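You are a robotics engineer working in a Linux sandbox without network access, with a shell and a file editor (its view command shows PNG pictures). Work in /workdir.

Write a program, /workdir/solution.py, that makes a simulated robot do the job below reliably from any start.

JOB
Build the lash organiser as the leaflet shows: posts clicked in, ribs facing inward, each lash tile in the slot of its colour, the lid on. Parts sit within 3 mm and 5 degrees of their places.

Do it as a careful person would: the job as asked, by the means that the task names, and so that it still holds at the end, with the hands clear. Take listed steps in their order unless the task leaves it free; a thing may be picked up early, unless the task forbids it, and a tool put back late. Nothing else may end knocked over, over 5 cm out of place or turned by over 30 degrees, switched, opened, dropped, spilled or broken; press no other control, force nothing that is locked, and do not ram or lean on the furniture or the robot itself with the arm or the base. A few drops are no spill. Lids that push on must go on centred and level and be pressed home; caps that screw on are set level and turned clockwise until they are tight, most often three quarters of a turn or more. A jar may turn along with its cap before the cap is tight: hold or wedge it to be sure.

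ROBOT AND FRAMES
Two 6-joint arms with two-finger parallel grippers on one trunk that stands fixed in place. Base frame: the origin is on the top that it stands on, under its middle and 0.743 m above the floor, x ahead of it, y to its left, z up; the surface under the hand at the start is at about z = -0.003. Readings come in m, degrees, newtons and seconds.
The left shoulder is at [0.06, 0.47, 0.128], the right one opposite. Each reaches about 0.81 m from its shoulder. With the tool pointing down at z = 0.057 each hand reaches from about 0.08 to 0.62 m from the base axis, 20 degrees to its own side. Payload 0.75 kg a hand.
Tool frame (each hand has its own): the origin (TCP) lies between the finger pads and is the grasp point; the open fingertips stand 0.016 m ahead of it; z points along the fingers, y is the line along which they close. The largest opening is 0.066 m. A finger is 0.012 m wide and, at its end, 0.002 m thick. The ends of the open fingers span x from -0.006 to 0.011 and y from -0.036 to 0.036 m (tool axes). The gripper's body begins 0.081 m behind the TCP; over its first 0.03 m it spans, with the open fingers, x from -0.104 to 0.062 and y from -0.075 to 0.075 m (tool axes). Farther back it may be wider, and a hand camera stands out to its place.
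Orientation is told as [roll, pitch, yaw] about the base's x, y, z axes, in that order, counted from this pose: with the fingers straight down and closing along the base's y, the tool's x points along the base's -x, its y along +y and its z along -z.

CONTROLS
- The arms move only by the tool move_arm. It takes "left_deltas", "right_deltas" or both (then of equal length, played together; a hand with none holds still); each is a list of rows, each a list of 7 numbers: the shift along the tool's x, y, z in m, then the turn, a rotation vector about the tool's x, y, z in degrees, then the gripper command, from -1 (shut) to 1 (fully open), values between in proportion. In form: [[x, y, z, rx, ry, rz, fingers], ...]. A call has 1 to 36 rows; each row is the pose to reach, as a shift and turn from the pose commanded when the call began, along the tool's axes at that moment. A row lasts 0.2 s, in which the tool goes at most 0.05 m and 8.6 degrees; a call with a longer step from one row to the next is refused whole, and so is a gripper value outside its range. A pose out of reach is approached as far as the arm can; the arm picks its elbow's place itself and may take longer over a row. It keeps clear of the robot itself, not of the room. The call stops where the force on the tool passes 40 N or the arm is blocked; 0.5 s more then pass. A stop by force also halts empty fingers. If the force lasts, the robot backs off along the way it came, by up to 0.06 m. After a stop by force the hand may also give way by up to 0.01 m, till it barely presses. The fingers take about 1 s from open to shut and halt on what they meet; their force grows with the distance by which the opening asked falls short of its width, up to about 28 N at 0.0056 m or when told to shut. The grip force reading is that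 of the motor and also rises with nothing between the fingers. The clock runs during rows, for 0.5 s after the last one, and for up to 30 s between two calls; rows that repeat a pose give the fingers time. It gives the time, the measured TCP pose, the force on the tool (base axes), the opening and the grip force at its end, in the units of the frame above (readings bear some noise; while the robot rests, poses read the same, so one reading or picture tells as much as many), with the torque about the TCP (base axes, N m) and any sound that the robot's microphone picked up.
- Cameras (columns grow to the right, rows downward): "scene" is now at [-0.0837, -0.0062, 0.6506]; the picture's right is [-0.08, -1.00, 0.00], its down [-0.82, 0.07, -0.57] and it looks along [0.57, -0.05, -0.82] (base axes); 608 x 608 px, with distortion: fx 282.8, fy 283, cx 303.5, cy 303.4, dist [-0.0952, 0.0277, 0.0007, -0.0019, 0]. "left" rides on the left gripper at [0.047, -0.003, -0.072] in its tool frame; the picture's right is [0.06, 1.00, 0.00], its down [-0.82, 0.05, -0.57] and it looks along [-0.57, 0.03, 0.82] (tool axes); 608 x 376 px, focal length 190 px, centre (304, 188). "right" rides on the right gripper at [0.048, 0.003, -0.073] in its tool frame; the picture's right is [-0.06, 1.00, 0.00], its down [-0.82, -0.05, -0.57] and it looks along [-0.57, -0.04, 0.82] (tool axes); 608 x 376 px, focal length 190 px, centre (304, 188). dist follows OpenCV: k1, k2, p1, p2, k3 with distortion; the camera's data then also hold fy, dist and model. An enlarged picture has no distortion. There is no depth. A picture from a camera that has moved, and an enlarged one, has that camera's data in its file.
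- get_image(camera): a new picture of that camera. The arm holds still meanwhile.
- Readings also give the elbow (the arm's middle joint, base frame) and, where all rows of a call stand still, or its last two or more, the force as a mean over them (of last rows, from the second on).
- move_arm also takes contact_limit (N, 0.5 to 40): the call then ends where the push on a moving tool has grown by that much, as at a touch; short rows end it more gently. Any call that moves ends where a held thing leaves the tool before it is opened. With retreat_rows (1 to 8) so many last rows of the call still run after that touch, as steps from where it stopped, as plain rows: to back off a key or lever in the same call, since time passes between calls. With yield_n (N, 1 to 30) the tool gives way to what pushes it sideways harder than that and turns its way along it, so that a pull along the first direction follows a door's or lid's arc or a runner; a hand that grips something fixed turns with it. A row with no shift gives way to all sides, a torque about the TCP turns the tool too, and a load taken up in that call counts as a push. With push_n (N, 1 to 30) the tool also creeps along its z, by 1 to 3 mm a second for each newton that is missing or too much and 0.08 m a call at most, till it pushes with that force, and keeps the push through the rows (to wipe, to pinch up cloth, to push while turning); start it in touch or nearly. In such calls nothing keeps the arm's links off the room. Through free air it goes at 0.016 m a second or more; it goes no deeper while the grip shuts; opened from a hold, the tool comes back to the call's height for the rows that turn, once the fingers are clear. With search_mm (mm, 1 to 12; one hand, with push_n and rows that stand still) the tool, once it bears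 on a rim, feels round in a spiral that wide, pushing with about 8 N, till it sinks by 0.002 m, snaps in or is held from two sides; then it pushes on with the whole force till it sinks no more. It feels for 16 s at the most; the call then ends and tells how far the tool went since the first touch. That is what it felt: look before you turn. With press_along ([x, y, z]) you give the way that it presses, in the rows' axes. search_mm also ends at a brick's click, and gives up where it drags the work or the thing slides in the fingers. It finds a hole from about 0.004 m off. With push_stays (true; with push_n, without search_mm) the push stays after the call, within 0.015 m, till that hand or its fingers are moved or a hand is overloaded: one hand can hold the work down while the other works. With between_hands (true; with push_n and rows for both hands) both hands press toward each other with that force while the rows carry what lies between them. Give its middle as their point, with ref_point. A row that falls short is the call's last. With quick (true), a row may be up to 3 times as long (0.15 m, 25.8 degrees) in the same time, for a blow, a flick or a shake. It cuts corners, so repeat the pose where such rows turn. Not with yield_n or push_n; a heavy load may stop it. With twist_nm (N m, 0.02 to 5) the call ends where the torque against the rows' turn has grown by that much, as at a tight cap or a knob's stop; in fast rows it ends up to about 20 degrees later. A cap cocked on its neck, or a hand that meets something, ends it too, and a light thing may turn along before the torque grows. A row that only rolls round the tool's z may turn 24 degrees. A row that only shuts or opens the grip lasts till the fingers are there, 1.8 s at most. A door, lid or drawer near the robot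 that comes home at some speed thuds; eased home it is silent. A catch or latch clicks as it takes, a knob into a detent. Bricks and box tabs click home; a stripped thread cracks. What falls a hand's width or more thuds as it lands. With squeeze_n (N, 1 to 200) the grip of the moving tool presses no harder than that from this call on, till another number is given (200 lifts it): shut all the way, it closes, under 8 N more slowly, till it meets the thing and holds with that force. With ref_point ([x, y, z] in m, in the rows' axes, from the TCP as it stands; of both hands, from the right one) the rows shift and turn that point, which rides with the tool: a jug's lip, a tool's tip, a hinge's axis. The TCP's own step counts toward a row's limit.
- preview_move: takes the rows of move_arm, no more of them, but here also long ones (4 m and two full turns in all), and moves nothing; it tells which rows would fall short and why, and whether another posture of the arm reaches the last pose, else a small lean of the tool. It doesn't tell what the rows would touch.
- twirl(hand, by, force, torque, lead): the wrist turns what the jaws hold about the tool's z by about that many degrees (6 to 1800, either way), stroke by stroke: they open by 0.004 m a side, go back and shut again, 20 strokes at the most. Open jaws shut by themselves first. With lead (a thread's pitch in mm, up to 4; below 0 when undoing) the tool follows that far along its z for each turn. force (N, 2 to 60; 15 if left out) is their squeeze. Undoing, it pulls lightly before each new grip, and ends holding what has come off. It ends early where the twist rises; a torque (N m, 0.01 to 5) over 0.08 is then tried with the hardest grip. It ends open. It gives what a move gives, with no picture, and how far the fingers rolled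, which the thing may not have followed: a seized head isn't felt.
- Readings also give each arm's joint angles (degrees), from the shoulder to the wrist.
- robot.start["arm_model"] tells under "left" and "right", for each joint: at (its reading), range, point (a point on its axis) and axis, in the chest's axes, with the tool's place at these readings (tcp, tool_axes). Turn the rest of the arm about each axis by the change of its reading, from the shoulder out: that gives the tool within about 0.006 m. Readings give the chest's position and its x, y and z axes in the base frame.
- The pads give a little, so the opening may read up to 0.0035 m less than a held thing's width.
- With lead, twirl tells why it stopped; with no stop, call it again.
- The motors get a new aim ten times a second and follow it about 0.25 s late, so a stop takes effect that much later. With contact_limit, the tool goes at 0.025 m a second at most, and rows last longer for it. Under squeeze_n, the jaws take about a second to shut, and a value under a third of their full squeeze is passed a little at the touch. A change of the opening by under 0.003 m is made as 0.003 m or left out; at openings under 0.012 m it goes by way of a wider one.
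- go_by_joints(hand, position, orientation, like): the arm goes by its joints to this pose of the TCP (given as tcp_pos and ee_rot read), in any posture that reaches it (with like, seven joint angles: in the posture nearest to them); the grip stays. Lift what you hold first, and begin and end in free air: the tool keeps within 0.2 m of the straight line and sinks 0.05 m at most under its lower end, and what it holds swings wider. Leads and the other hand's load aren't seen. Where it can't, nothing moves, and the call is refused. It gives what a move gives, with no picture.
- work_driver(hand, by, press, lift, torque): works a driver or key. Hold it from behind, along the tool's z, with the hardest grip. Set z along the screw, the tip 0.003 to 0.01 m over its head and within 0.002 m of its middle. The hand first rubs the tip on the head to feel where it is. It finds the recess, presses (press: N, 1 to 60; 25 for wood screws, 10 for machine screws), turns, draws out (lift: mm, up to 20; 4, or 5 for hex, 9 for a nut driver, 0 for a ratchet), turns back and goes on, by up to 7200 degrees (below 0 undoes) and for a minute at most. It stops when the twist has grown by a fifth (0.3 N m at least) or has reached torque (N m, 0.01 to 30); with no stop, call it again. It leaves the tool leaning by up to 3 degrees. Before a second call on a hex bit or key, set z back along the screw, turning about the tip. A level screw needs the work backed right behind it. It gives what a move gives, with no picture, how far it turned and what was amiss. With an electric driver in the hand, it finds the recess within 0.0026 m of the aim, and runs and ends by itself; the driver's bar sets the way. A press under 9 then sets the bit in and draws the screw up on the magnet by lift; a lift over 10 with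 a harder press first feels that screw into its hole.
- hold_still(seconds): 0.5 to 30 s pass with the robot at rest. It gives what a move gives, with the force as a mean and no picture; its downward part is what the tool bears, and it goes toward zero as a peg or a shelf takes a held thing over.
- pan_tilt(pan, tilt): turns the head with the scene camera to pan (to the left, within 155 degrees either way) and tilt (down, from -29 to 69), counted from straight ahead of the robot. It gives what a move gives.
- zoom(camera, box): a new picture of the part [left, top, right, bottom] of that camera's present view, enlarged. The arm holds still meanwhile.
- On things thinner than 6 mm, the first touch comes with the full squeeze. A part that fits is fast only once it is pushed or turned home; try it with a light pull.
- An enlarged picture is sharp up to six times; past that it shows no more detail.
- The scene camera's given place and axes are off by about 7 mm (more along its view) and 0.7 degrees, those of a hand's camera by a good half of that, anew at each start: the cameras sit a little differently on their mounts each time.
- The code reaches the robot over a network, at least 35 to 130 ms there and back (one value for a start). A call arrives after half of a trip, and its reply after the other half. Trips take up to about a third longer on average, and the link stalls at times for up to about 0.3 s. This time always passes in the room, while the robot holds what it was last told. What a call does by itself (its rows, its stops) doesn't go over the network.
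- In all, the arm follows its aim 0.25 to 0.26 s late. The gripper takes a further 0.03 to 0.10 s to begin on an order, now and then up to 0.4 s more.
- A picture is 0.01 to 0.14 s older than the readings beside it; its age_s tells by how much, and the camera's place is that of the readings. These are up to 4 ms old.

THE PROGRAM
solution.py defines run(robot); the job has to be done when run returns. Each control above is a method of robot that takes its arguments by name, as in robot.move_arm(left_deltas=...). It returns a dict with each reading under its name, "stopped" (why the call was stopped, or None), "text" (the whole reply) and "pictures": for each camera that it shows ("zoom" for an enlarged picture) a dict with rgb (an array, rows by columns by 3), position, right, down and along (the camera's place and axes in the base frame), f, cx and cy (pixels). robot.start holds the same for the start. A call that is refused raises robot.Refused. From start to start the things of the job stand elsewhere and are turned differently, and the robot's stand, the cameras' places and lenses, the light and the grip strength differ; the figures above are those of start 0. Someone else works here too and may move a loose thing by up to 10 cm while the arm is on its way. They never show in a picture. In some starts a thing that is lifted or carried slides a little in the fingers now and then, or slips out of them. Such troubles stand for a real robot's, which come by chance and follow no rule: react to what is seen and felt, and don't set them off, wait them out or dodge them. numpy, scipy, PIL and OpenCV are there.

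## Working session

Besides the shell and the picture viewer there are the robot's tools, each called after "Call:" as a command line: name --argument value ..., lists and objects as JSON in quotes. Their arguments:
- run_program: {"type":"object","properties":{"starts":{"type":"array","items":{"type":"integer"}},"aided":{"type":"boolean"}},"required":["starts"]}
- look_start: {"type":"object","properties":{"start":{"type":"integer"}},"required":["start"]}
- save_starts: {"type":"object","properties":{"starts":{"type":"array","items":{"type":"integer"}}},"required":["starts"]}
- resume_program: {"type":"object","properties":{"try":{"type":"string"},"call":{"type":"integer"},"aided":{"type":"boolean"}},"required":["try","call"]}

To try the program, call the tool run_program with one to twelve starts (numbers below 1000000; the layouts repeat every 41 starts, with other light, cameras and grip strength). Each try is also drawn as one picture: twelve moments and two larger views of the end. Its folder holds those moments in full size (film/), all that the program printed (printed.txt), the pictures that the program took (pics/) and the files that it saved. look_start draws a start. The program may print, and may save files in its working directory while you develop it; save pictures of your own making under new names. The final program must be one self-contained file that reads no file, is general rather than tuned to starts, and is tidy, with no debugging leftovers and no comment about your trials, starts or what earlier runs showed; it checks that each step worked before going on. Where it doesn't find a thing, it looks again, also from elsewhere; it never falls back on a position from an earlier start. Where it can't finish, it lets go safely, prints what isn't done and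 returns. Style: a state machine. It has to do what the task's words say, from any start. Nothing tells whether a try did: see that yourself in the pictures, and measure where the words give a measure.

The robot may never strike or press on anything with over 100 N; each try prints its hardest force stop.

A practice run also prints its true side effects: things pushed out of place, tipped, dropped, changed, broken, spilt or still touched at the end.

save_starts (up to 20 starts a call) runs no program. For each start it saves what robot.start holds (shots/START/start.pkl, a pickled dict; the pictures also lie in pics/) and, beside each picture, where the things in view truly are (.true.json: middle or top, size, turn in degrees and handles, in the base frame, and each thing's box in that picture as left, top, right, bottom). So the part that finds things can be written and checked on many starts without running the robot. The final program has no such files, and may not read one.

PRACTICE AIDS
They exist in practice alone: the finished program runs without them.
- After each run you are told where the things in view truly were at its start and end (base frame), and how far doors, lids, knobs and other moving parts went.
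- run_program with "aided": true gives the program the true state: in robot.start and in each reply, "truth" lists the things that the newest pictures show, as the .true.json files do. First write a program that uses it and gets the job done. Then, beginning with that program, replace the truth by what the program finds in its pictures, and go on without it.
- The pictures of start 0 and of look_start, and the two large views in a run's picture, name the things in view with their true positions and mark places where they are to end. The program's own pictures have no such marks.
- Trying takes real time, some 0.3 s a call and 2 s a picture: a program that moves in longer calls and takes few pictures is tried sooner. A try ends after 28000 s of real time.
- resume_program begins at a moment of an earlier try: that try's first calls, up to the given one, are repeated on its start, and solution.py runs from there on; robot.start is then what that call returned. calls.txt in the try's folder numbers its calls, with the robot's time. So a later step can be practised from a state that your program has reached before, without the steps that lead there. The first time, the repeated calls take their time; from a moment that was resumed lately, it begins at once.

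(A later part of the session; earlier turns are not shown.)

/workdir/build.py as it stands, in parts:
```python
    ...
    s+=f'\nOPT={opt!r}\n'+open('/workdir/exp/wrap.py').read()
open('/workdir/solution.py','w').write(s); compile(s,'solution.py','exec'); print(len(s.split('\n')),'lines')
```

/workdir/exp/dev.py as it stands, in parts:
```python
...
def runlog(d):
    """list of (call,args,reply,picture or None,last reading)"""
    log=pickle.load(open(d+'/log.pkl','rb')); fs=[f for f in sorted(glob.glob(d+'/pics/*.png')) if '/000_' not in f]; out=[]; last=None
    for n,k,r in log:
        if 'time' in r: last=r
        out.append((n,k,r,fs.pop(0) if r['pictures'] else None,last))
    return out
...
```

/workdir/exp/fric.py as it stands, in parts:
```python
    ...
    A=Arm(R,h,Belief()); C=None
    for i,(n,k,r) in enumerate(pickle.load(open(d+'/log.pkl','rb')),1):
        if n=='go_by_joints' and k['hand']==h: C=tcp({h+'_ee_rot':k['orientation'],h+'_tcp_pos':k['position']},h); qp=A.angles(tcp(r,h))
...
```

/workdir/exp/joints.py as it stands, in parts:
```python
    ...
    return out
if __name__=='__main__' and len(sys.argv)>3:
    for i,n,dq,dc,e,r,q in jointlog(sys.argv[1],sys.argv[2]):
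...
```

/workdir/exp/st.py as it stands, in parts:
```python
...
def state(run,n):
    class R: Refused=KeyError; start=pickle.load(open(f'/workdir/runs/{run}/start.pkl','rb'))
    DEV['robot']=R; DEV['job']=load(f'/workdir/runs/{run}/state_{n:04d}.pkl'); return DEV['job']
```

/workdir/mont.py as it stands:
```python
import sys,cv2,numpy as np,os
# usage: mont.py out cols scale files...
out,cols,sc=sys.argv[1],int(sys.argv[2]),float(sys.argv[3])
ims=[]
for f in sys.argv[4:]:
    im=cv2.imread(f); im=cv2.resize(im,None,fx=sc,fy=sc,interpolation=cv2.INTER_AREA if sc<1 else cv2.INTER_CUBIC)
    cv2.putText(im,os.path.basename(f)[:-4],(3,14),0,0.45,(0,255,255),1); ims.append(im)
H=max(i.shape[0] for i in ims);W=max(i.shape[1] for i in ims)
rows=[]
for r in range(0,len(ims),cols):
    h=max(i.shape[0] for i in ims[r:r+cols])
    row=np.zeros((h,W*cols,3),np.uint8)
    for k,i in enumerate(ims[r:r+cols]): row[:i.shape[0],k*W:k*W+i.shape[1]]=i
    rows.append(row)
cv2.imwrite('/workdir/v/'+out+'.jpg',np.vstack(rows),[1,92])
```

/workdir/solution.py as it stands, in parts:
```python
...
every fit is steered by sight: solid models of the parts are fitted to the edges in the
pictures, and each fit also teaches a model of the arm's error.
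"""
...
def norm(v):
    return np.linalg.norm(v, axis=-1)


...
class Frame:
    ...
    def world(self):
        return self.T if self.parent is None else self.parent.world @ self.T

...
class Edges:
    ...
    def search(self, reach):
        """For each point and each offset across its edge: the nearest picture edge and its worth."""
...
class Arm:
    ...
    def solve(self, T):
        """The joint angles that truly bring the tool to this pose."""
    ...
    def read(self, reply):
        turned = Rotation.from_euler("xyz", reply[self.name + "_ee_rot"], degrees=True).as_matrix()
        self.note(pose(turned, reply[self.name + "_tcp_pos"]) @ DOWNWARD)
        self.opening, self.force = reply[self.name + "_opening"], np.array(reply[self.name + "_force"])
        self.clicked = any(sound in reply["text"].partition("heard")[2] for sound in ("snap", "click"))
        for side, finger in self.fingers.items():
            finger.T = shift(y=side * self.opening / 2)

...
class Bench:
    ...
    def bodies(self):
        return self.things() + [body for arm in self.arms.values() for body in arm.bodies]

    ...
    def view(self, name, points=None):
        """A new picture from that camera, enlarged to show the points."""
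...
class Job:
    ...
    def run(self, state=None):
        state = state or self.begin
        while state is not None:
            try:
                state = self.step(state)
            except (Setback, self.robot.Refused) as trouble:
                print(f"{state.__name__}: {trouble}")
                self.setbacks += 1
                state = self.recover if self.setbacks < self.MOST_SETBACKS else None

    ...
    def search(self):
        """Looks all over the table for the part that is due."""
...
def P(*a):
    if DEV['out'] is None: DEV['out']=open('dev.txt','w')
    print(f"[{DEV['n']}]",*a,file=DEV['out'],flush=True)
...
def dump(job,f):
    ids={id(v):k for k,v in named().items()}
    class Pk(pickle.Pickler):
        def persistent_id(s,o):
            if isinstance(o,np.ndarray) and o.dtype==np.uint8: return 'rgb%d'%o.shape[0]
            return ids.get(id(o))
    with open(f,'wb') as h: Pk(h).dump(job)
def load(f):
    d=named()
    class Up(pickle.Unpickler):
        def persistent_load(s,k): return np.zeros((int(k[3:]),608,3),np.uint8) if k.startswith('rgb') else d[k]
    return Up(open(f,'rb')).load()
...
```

```bash
cd /workdir && ./lg 011_start8 186 207;  ./lg 011_start8 250 275; cd runs; ls 011_start8/fit_0[12]*; python3 ../mont.py a 3 0.7 011_start1/fit_0141_ok.jpg 011_start12/fit_0545_ok.jpg 011_start6/pics/013_zoom.png 011_start8/pics/013_zoom.png 011_start8/fit_0189_ok.jpg 011_start8/fit_0207_no.jpg
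```

```text
[186] choose done 3 foot [247.0 -53.5 13.5] -8.5 t=372 cpu=18
[186] pick post at [244.3 99.2 69.0] axis [-0. 0. -1.] pads [0. 0. 28.] tilt -135 open 30 q [-77. 43. 71. 27. 103. 36.]
[188] fit ok sup 0.7 sur 1.2 n 730 foot:0.8/76 *post:0.7/42 red tile:0.3/104
[192] poise calls 2 above 4.3 [-0.5 -0.7 4.0]
[193] dip [-0.0 -0.8 2.1] F [1. -0.8 3.6]
[195] grip 17.0 [-0.1 -0.9 2.1]
[196] lay_down 
[202] press False calls 3 [-146.2 -36.5 -12.4 -88.3 16.5 -17.5] F [[-2.3, 2.9, 10.2], [1.3, -1.7, 0.3], [-1.1, -1.4, 7.0], [1.4, 0.0, -3.1]]
[204] choose done 3 foot [247.0 -53.4 13.5] -8.5 t=422 cpu=20
[204] pick post at [139.0 159.9 11.3] axis [0.8 -0.5 0.0] pads [0. 0. 42.] tilt -52 open 30 q [-60. 32. 93. -18. 88. -23.]
[207] fit no sup 0.8 sur 1.4 n 290 *post:0.3/48
[207] SETBACK Setback('the post is not where it was')
[207] recover 
[250] fit ok sup 0.8 sur 2.2 n 706 foot:0.6/9 *side panel:0.9/92
[254] poise calls 2 above 5.3 [0.8 0.2 5.3]
[255] dip [-3.0 0.1 -1.9] F [-7.6 -0.9 -0.4]
[257] grip 7.4 [-0.7 0.2 -0.8]
[258] carry 
[263] fit ok sup 0.8 sur 3.0 n 2914 foot:0.7/487 *side panel:0.8/521
[263] seen [3. 1.5 92.2 0.1 -0.6 0.1] inhand [-0.2 -0.1 -2.7 0.3 0.2 0.2] open 7.4
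[263] insert 
[269] poise calls 5 above 4.1 [0.1 -0.1 60. -0.7 0.0 0.1]
[270] dip [0.9 0.4 54.8 -0.2 -0.2 0.3] F [-1.7 -8.8 1.3]
[271] dip [1.2 -0.4 54.3 -0.4 -0.3 0.3] F [2.5 4.9 5.5]
[272] dip [1.2 -0.4 54.2 -0.4 -0.3 0.3] F [0.9 3.2 3.2]
[275] fit ok sup 0.7 sur 5.6 n 2800 foot:0.7/455 *side panel:0.7/473 post:0.4/136
[275] seen [5.7 0.3 52.8 0.5 -9.9 0.5] inhand [-0.6 -0.3 -2.7 1.2 9.9 -0.1] open 7.4
011_start8/fit_0101_ok.jpg
011_start8/fit_0122_ok.jpg
011_start8/fit_0127_ok.jpg
011_start8/fit_0138_ok.jpg
011_start8/fit_0155_ok.jpg
011_start8/fit_0160_ok.jpg
011_start8/fit_0172_ok.jpg
011_start8/fit_0184_ok.jpg
011_start8/fit_0188_ok.jpg
011_start8/fit_0207_no.jpg
011_start8/fit_0212_ok.jpg
011_start8/fit_0213_ok.jpg
011_start8/fit_0215_ok.jpg
011_start8/fit_0216_ok.jpg
011_start8/fit_0217_ok.jpg
011_start8/fit_0222_ok.jpg
011_start8/fit_0234_ok.jpg
011_start8/fit_0245_ok.jpg
011_start8/fit_0250_ok.jpg
011_start8/fit_0263_ok.jpg
011_start8/fit_0275_ok.jpg
011_start8/fit_0279_ok.jpg[ WARN:0@0.009] global loadsave.cpp:275 findDecoder imread_('011_start1/fit_0141_ok.jpg'): can't open/read file: check file path/integrity
Traceback (most recent call last):
  File "/workdir/runs/../mont.py", line 6, in <module>
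    im=cv2.imread(f); im=cv2.resize(im,None,fx=sc,fy=sc,interpolation=cv2.INTER_AREA if sc<1 else cv2.INTER_CUBIC)
                         ~~~~~~~~~~^^^^^^^^^^^^^^^^^^^^^^^^^^^^^^^^^^^^^^^^^^^^^^^^^^^^^^^^^^^^^^^^^^^^^^^^^^^^^^^
cv2.error: OpenCV(4.12.0) /io/opencv/modules/imgproc/src/resize.cpp:4208: error: (-215:Assertion failed) !ssize.empty() in function 'resize'
```

View /workdir/v/a.jpg

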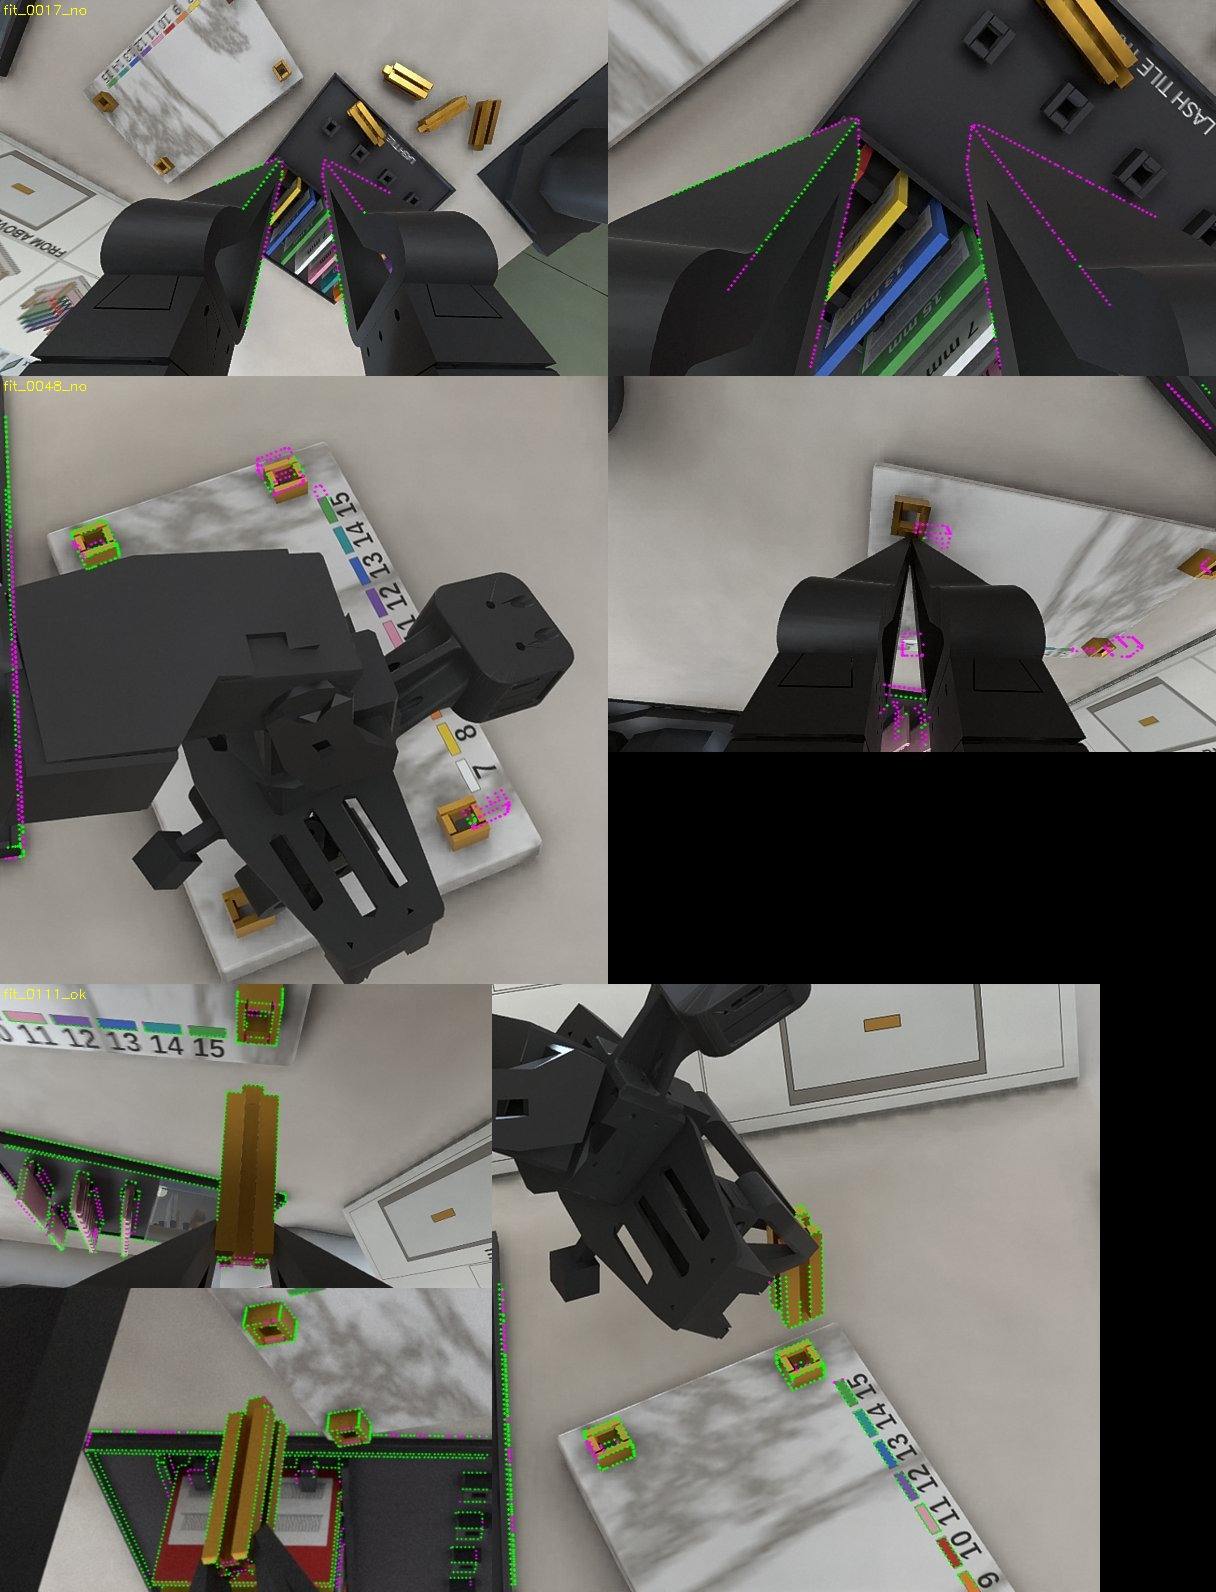

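```bash
cd /workdir/runs; rm ../v/a.jpg; python3 ../mont.py a 3 0.7 $(ls 011_start1/fit_*|tail -1) 011_start12/fit_0545_ok.jpg 011_start6/fit_0010_ok.jpg 011_start8/fit_0009_ok.jpg 011_start8/fit_0188_ok.jpg 011_start8/fit_0207_no.jpg; ls 011_start1/pics | grep png | head -14 | tr '\n' ' '; python3 ../mont.py a 3 0.7 011_start1/pics/192_zoom.png  011_start12/fit_0544_ok.jpg 011_start6/pics/015_zoom.png 011_start8/pics/015_zoom.png 011_start8/fit_0188_ok.jpg 011_start8/fit_0207_no.jpg
```

```text
000_left.png 000_right.png 000_scene.png 008_zoom.png 009_zoom.png 010_zoom.png 011_zoom.png 012_zoom.png 013_zoom.png 014_zoom.png 017_left.png 018_zoom.png 021_left.png 022_zoom.png [ WARN:0@0.029] global loadsave.cpp:275 findDecoder imread_('011_start6/pics/015_zoom.png'): can't open/read file: check file path/integrity
Traceback (most recent call last):
  File "/workdir/runs/../mont.py", line 6, in <module>
    im=cv2.imread(f); im=cv2.resize(im,None,fx=sc,fy=sc,interpolation=cv2.INTER_AREA if sc<1 else cv2.INTER_CUBIC)
                         ~~~~~~~~~~^^^^^^^^^^^^^^^^^^^^^^^^^^^^^^^^^^^^^^^^^^^^^^^^^^^^^^^^^^^^^^^^^^^^^^^^^^^^^^^
cv2.error: OpenCV(4.12.0) /io/opencv/modules/imgproc/src/resize.cpp:4208: error: (-215:Assertion failed) !ssize.empty() in function 'resize'
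```

View /workdir/v/a.jpg

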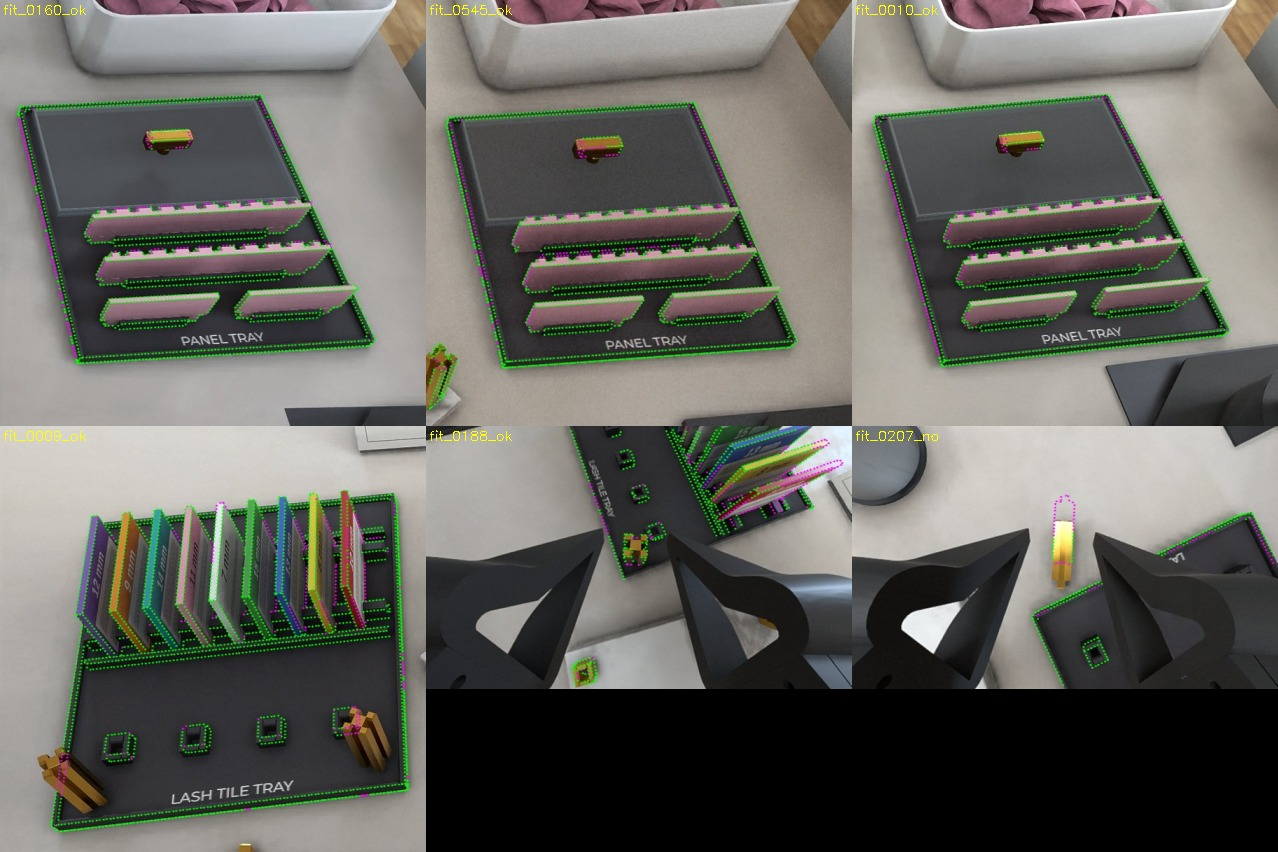

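View /workdir/runs/011_start8/fit_0275_ok.jpg

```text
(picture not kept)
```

```bash
cd /workdir/runs; python3 ../mont.py a 3 0.75 011_start1/pics/192_zoom.png  011_start12/pics/013_zoom.png 011_start6/pics/013_zoom.png 011_start0/pics/013_zoom.png 011_start3/pics/013_zoom.png 011_start8/pics/013_zoom.png; python3 ../mont.py b 1 1 011_start3/fit_0344_ok.jpg 011_start3/fit_0431_ok.jpg
```

```text
(no output)
```

View /workdir/v/a.jpg

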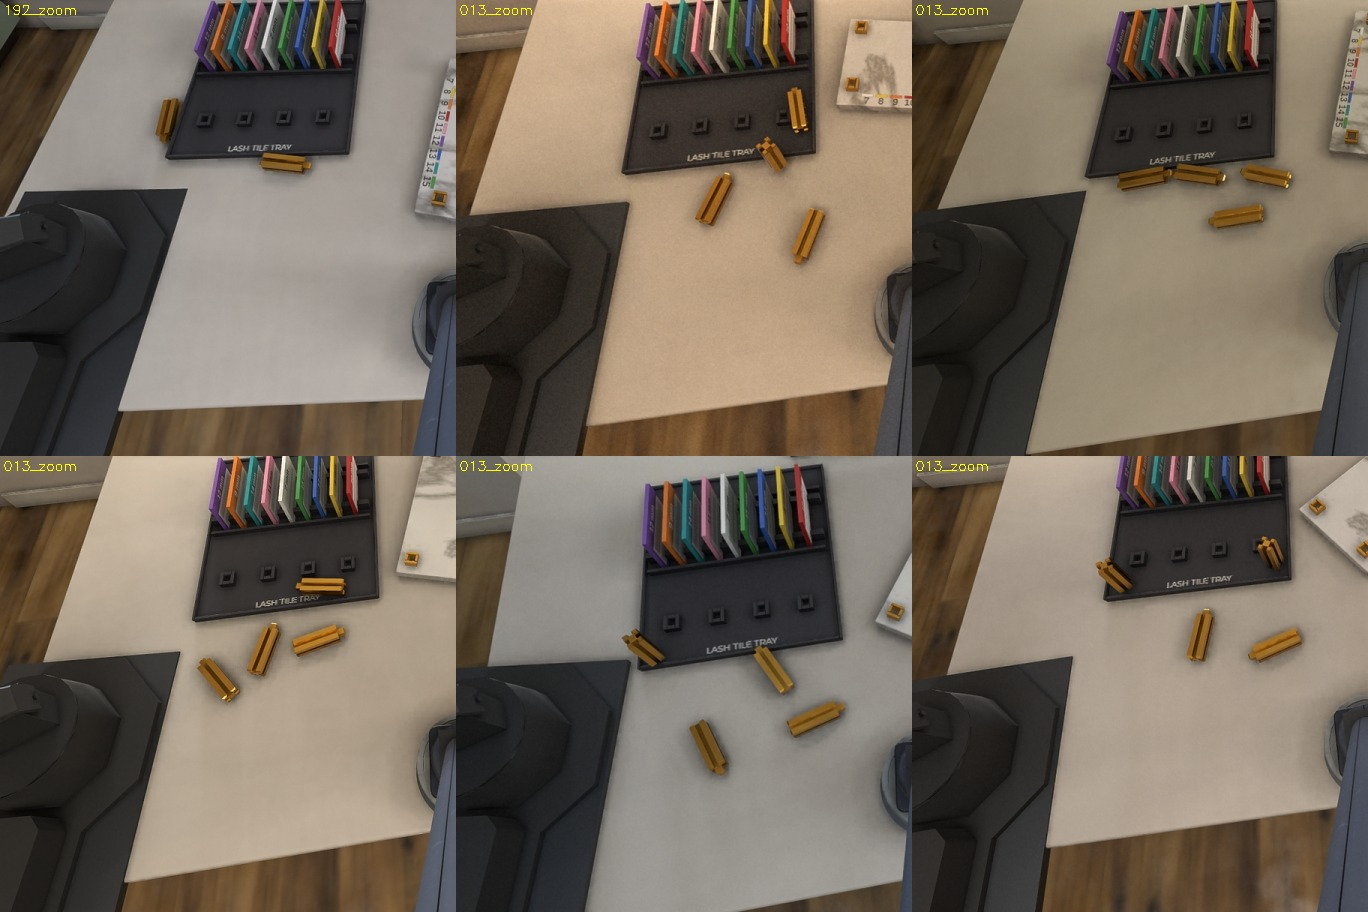

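View /workdir/v/b.jpg

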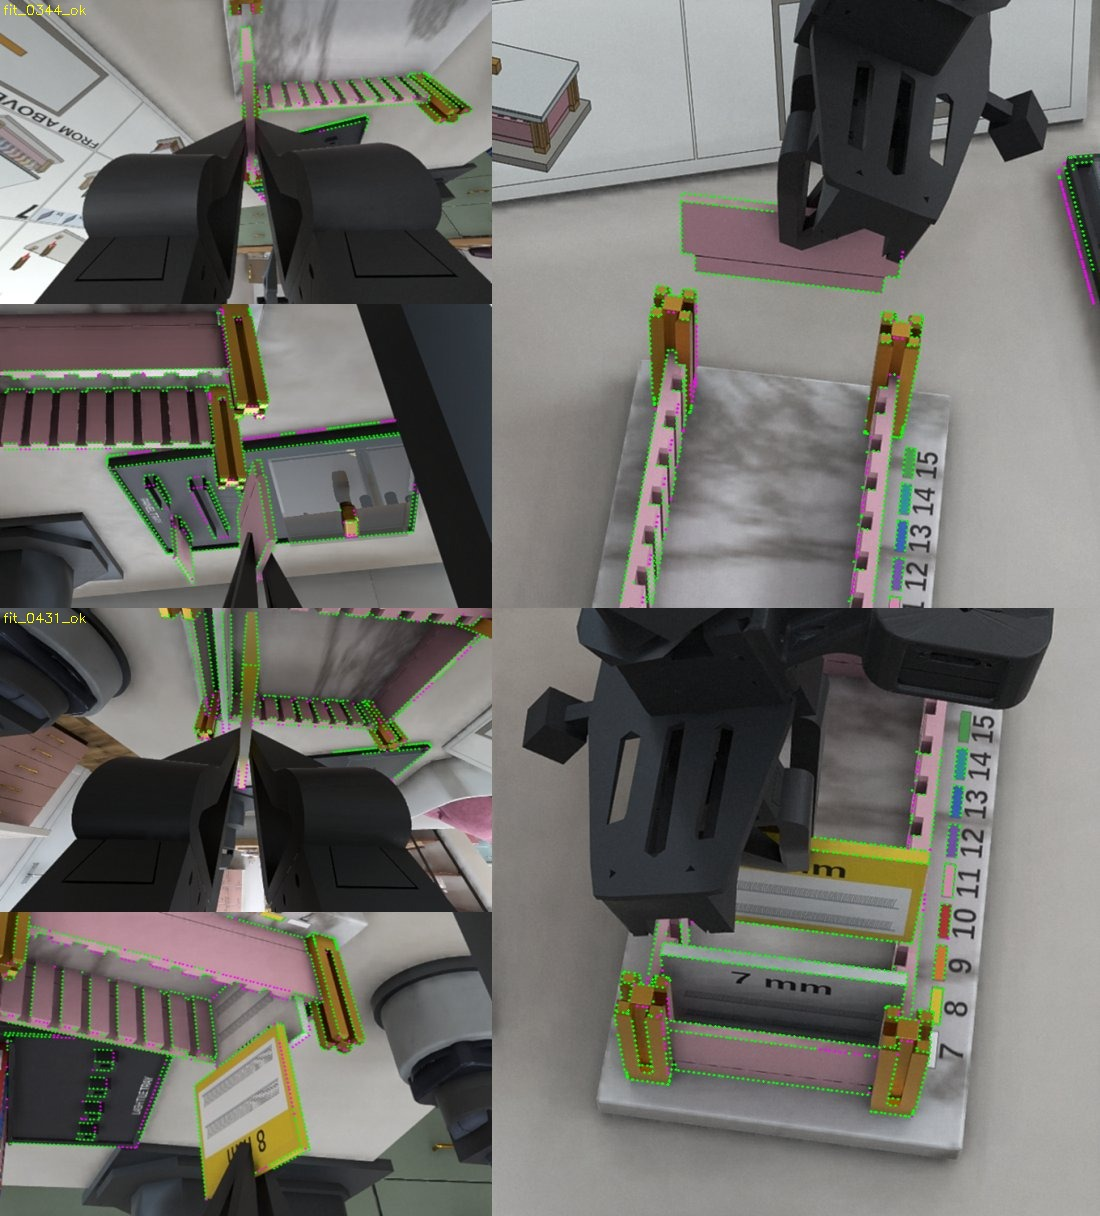

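```bash
cd /workdir && cat > exp/replay.py <<'E'
# replay(run, hook): reruns runs/RUN/solution.py against its log; hook(G) may patch the program's globals
import glob,json,pickle,sys,os,cv2,numpy as np
def replay(run,hook,src=None):
    d='/workdir/runs/'+run; G={'__name__':'__main__'}; exec(compile(open(src or d+'/solution.py').read(),'sol','exec'),G)
    os.makedirs('/tmp/r'+run,exist_ok=True); os.chdir('/tmp/r'+run)
    log=pickle.load(open(d+'/log.pkl','rb')); fs=sorted([f for f in glob.glob(d+'/pics/*.png') if '/000_' not in f],key=lambda f:int(os.path.basename(f).split('_')[0]))
    class R:
        Refused=KeyError; start=pickle.load(open(d+'/start.pkl','rb'))
        def __getattr__(s,n):
            def f(**k):
                if not log or log[0][0]!=n: print('replay ends',n,G['DEV']['n']); raise G['Halt']
                r=log.pop(0)[2]
                for p in r['pictures'].values(): p['rgb']=cv2.imread(fs.pop(0))[...,::-1].copy()
                return r
            return f
    G['dump']=lambda *a:None; G['savefit']=lambda *a:None
    hook(G); G['run'](R()); return G
E
cat > exp/edges.py <<'E'
# per-edge offsets of the models, from replays
exec(open('/workdir/exp/replay.py').read())
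from multiprocessing import Pool
def one(run):
    rows=[]
    def hook(G):
        acc=G['Fit'].accept
        def f(fit):
            acc(fit)
            for e0 in fit.edges:
                tr=[e0.bodies[b] for b in set(e0.owner)]
                if not tr: continue
                e=G['Edges'](e0.view,e0.bodies,tr,5); pl,w=e.search(10)
                push=np.c_[e.across,-np.sum(e.across*e.local[:,:2],1)/e.local[:,2]]*e.view.f/e.local[:,2:]*1e-3
                for b in set(e.owner):
                    B=e.bodies[b]; m=e.owner==b; S=B.shape; en=np.vstack(S.corners)[S.ends[S.edge[e.index[m]]]]*1e3
                    rows.append((B.name.split(' ')[-1] if B.name.endswith('tile') else B.name,np.c_[en.reshape(-1,6),(push@e.view.camera.world[:3,:3].T@B.world[:3,:3])[m],pl[m,10],w[m,10]]))
        G['Fit'].accept=f
    replay(run,hook); return rows
if __name__=='__main__':
    rows=sum(Pool(4).map(one,sys.argv[1:]),[]); out={n:np.vstack([r for m,r in rows if m==n]) for n in {r[0] for r in rows}}; pickle.dump(out,open('/tmp/edges.pkl','wb'))
E
nproc; time python3 exp/edges.py 011_start3 011_start8 011_start1
cat > exp/edges2.py <<'E'
import pickle,numpy as np,sys
np.set_printoptions(precision=2,suppress=True,linewidth=200)
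D=pickle.load(open('/tmp/edges.pkl','rb'))
for name in sys.argv[1:]:
    a=D[name].copy(); mid=(a[:,:3]+a[:,3:6])/2; d=abs(a[:,3:6]-a[:,:3]); p=a[:,6:9]
    for ax in ((0,) if name=='side panel' else (1,) if 'tray' in name else (0,1)):
        s=np.where(mid[:,ax]<0,-1,1); mid[:,ax]*=s; p[:,ax]*=s
    if name=='post':
        sw=(mid[:,1]>mid[:,0]+1e-6)
        for x in (mid,d,p): x[sw,:2]=x[sw,1::-1]
    if name=='side panel':
        r=(mid[:,0]<80)&(d[:,0]<20); x=mid[:,0]%20-10; p[r,0]*=np.where(x[r]<0,-1,1); mid[r,0]=abs(x[r])
    key=np.round(np.c_[mid,d],1); print(name)
    for k in np.unique(key,axis=0):
        m=(key==k).all(1)&(np.linalg.norm(p,axis=1)>1.5); P,y,w0=p[m],a[m,9],a[m,10]
        if m.sum()<150: continue
        x=np.zeros(3)
        for wd in (6,5,4,3,3,2,2,1.5,1.5):
            w=w0*np.exp(-.5*((y-P@x)/wd)**2); x=np.linalg.solve((P.T*w)@P+np.eye(3)*w.sum()*0.05,(P.T*w)@y)
        print('  mid',k[:3],'along','xyz'[k[3:].argmax()],'n',m.sum(),'in %.2f'%np.mean((abs(y-P@x)<1.5)&(w0>0.1)),'off',x)
E
python3 exp/edges2.py post 'side panel' 'end panel' tile lid
```

```text
2
replay ends move_arm 70
seated 0 calls 70 real 40
pick: the post is not where it was
replay ends move_arm 231
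seated 3 calls 231 real 63
choose: there is no way to take the post
choose: there is no way to take the post
choose: there is no way to take the post
choose: there is no way to take the post
seated 2 calls 161 real 81
post
  mid [ 4.5  0.  57. ] along y n 462 in 0.89 off [-0.39 -0.    0.73]
  mid [ 6.1  3.9 58. ] along x n 554 in 0.84 off [-0.    0.05 -0.02]
  mid [ 8.3  6.1 58. ] along y n 531 in 0.91 off [-0.08 -0.   -0.05]
  mid [ 8.7  3.2 56.6] along z n 277 in 0.87 off [ 0.05 -0.09  0.05]
  mid [ 9.   2.6 27.6] along z n 2039 in 0.88 off [-0.01 -0.02 -0.  ]
  mid [9.  5.8 0. ] along y n 446 in 0.85 off [-0.01  0.   -0.06]
  mid [ 9.   9.  27.6] along z n 3471 in 0.95 off [ 0.01 -0.01  0.  ]
side panel
  mid [ 0. -2.  0.] along x n 168 in 0.99 off [0.   0.02 0.17]
  mid [ 0. -2. 42.] along x n 999 in 1.00 off [0.   0.11 0.08]
  mid [ 0.  2. 42.] along x n 271 in 1.00 off [ 0.    0.47 -0.04]
  mid [ 0.  7. 42.] along x n 434 in 0.96 off [-0.  -0.6 -0.8]
  mid [ 7.   7.  19.8] along z n 190 in 0.90 off [-0.16 -0.34 -0.  ]
  mid [97.3 -2.  26.5] along z n 260 in 0.68 off [ 0.06  0.04 -0.  ]
end panel
  mid [ 0.  2. 42.] along x n 974 in 1.00 off [-0.    0.12 -0.04]
  mid [45.3  2.  26.5] along z n 376 in 0.90 off [ 0.13  0.04 -0.  ]
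tile
  mid [0.  2.6 0. ] along x n 894 in 0.52 off [-0.   -0.1   0.08]
  mid [ 0.   2.6 64. ] along x n 5231 in 0.93 off [-0.    0.05 -0.05]
  mid [47.  0. 64.] along y n 301 in 0.92 off [-0.08  0.   -0.25]
  mid [47.   2.6 32. ] along z n 3472 in 0.78 off [-0.02  0.05  0.  ]
lid
  mid [ 0.  6. 36.] along x n 157 in 1.00 off [-0.    0.44 -0.63]
real	1m21.459s
user	2m24.937s
sys	0m1.016s
```

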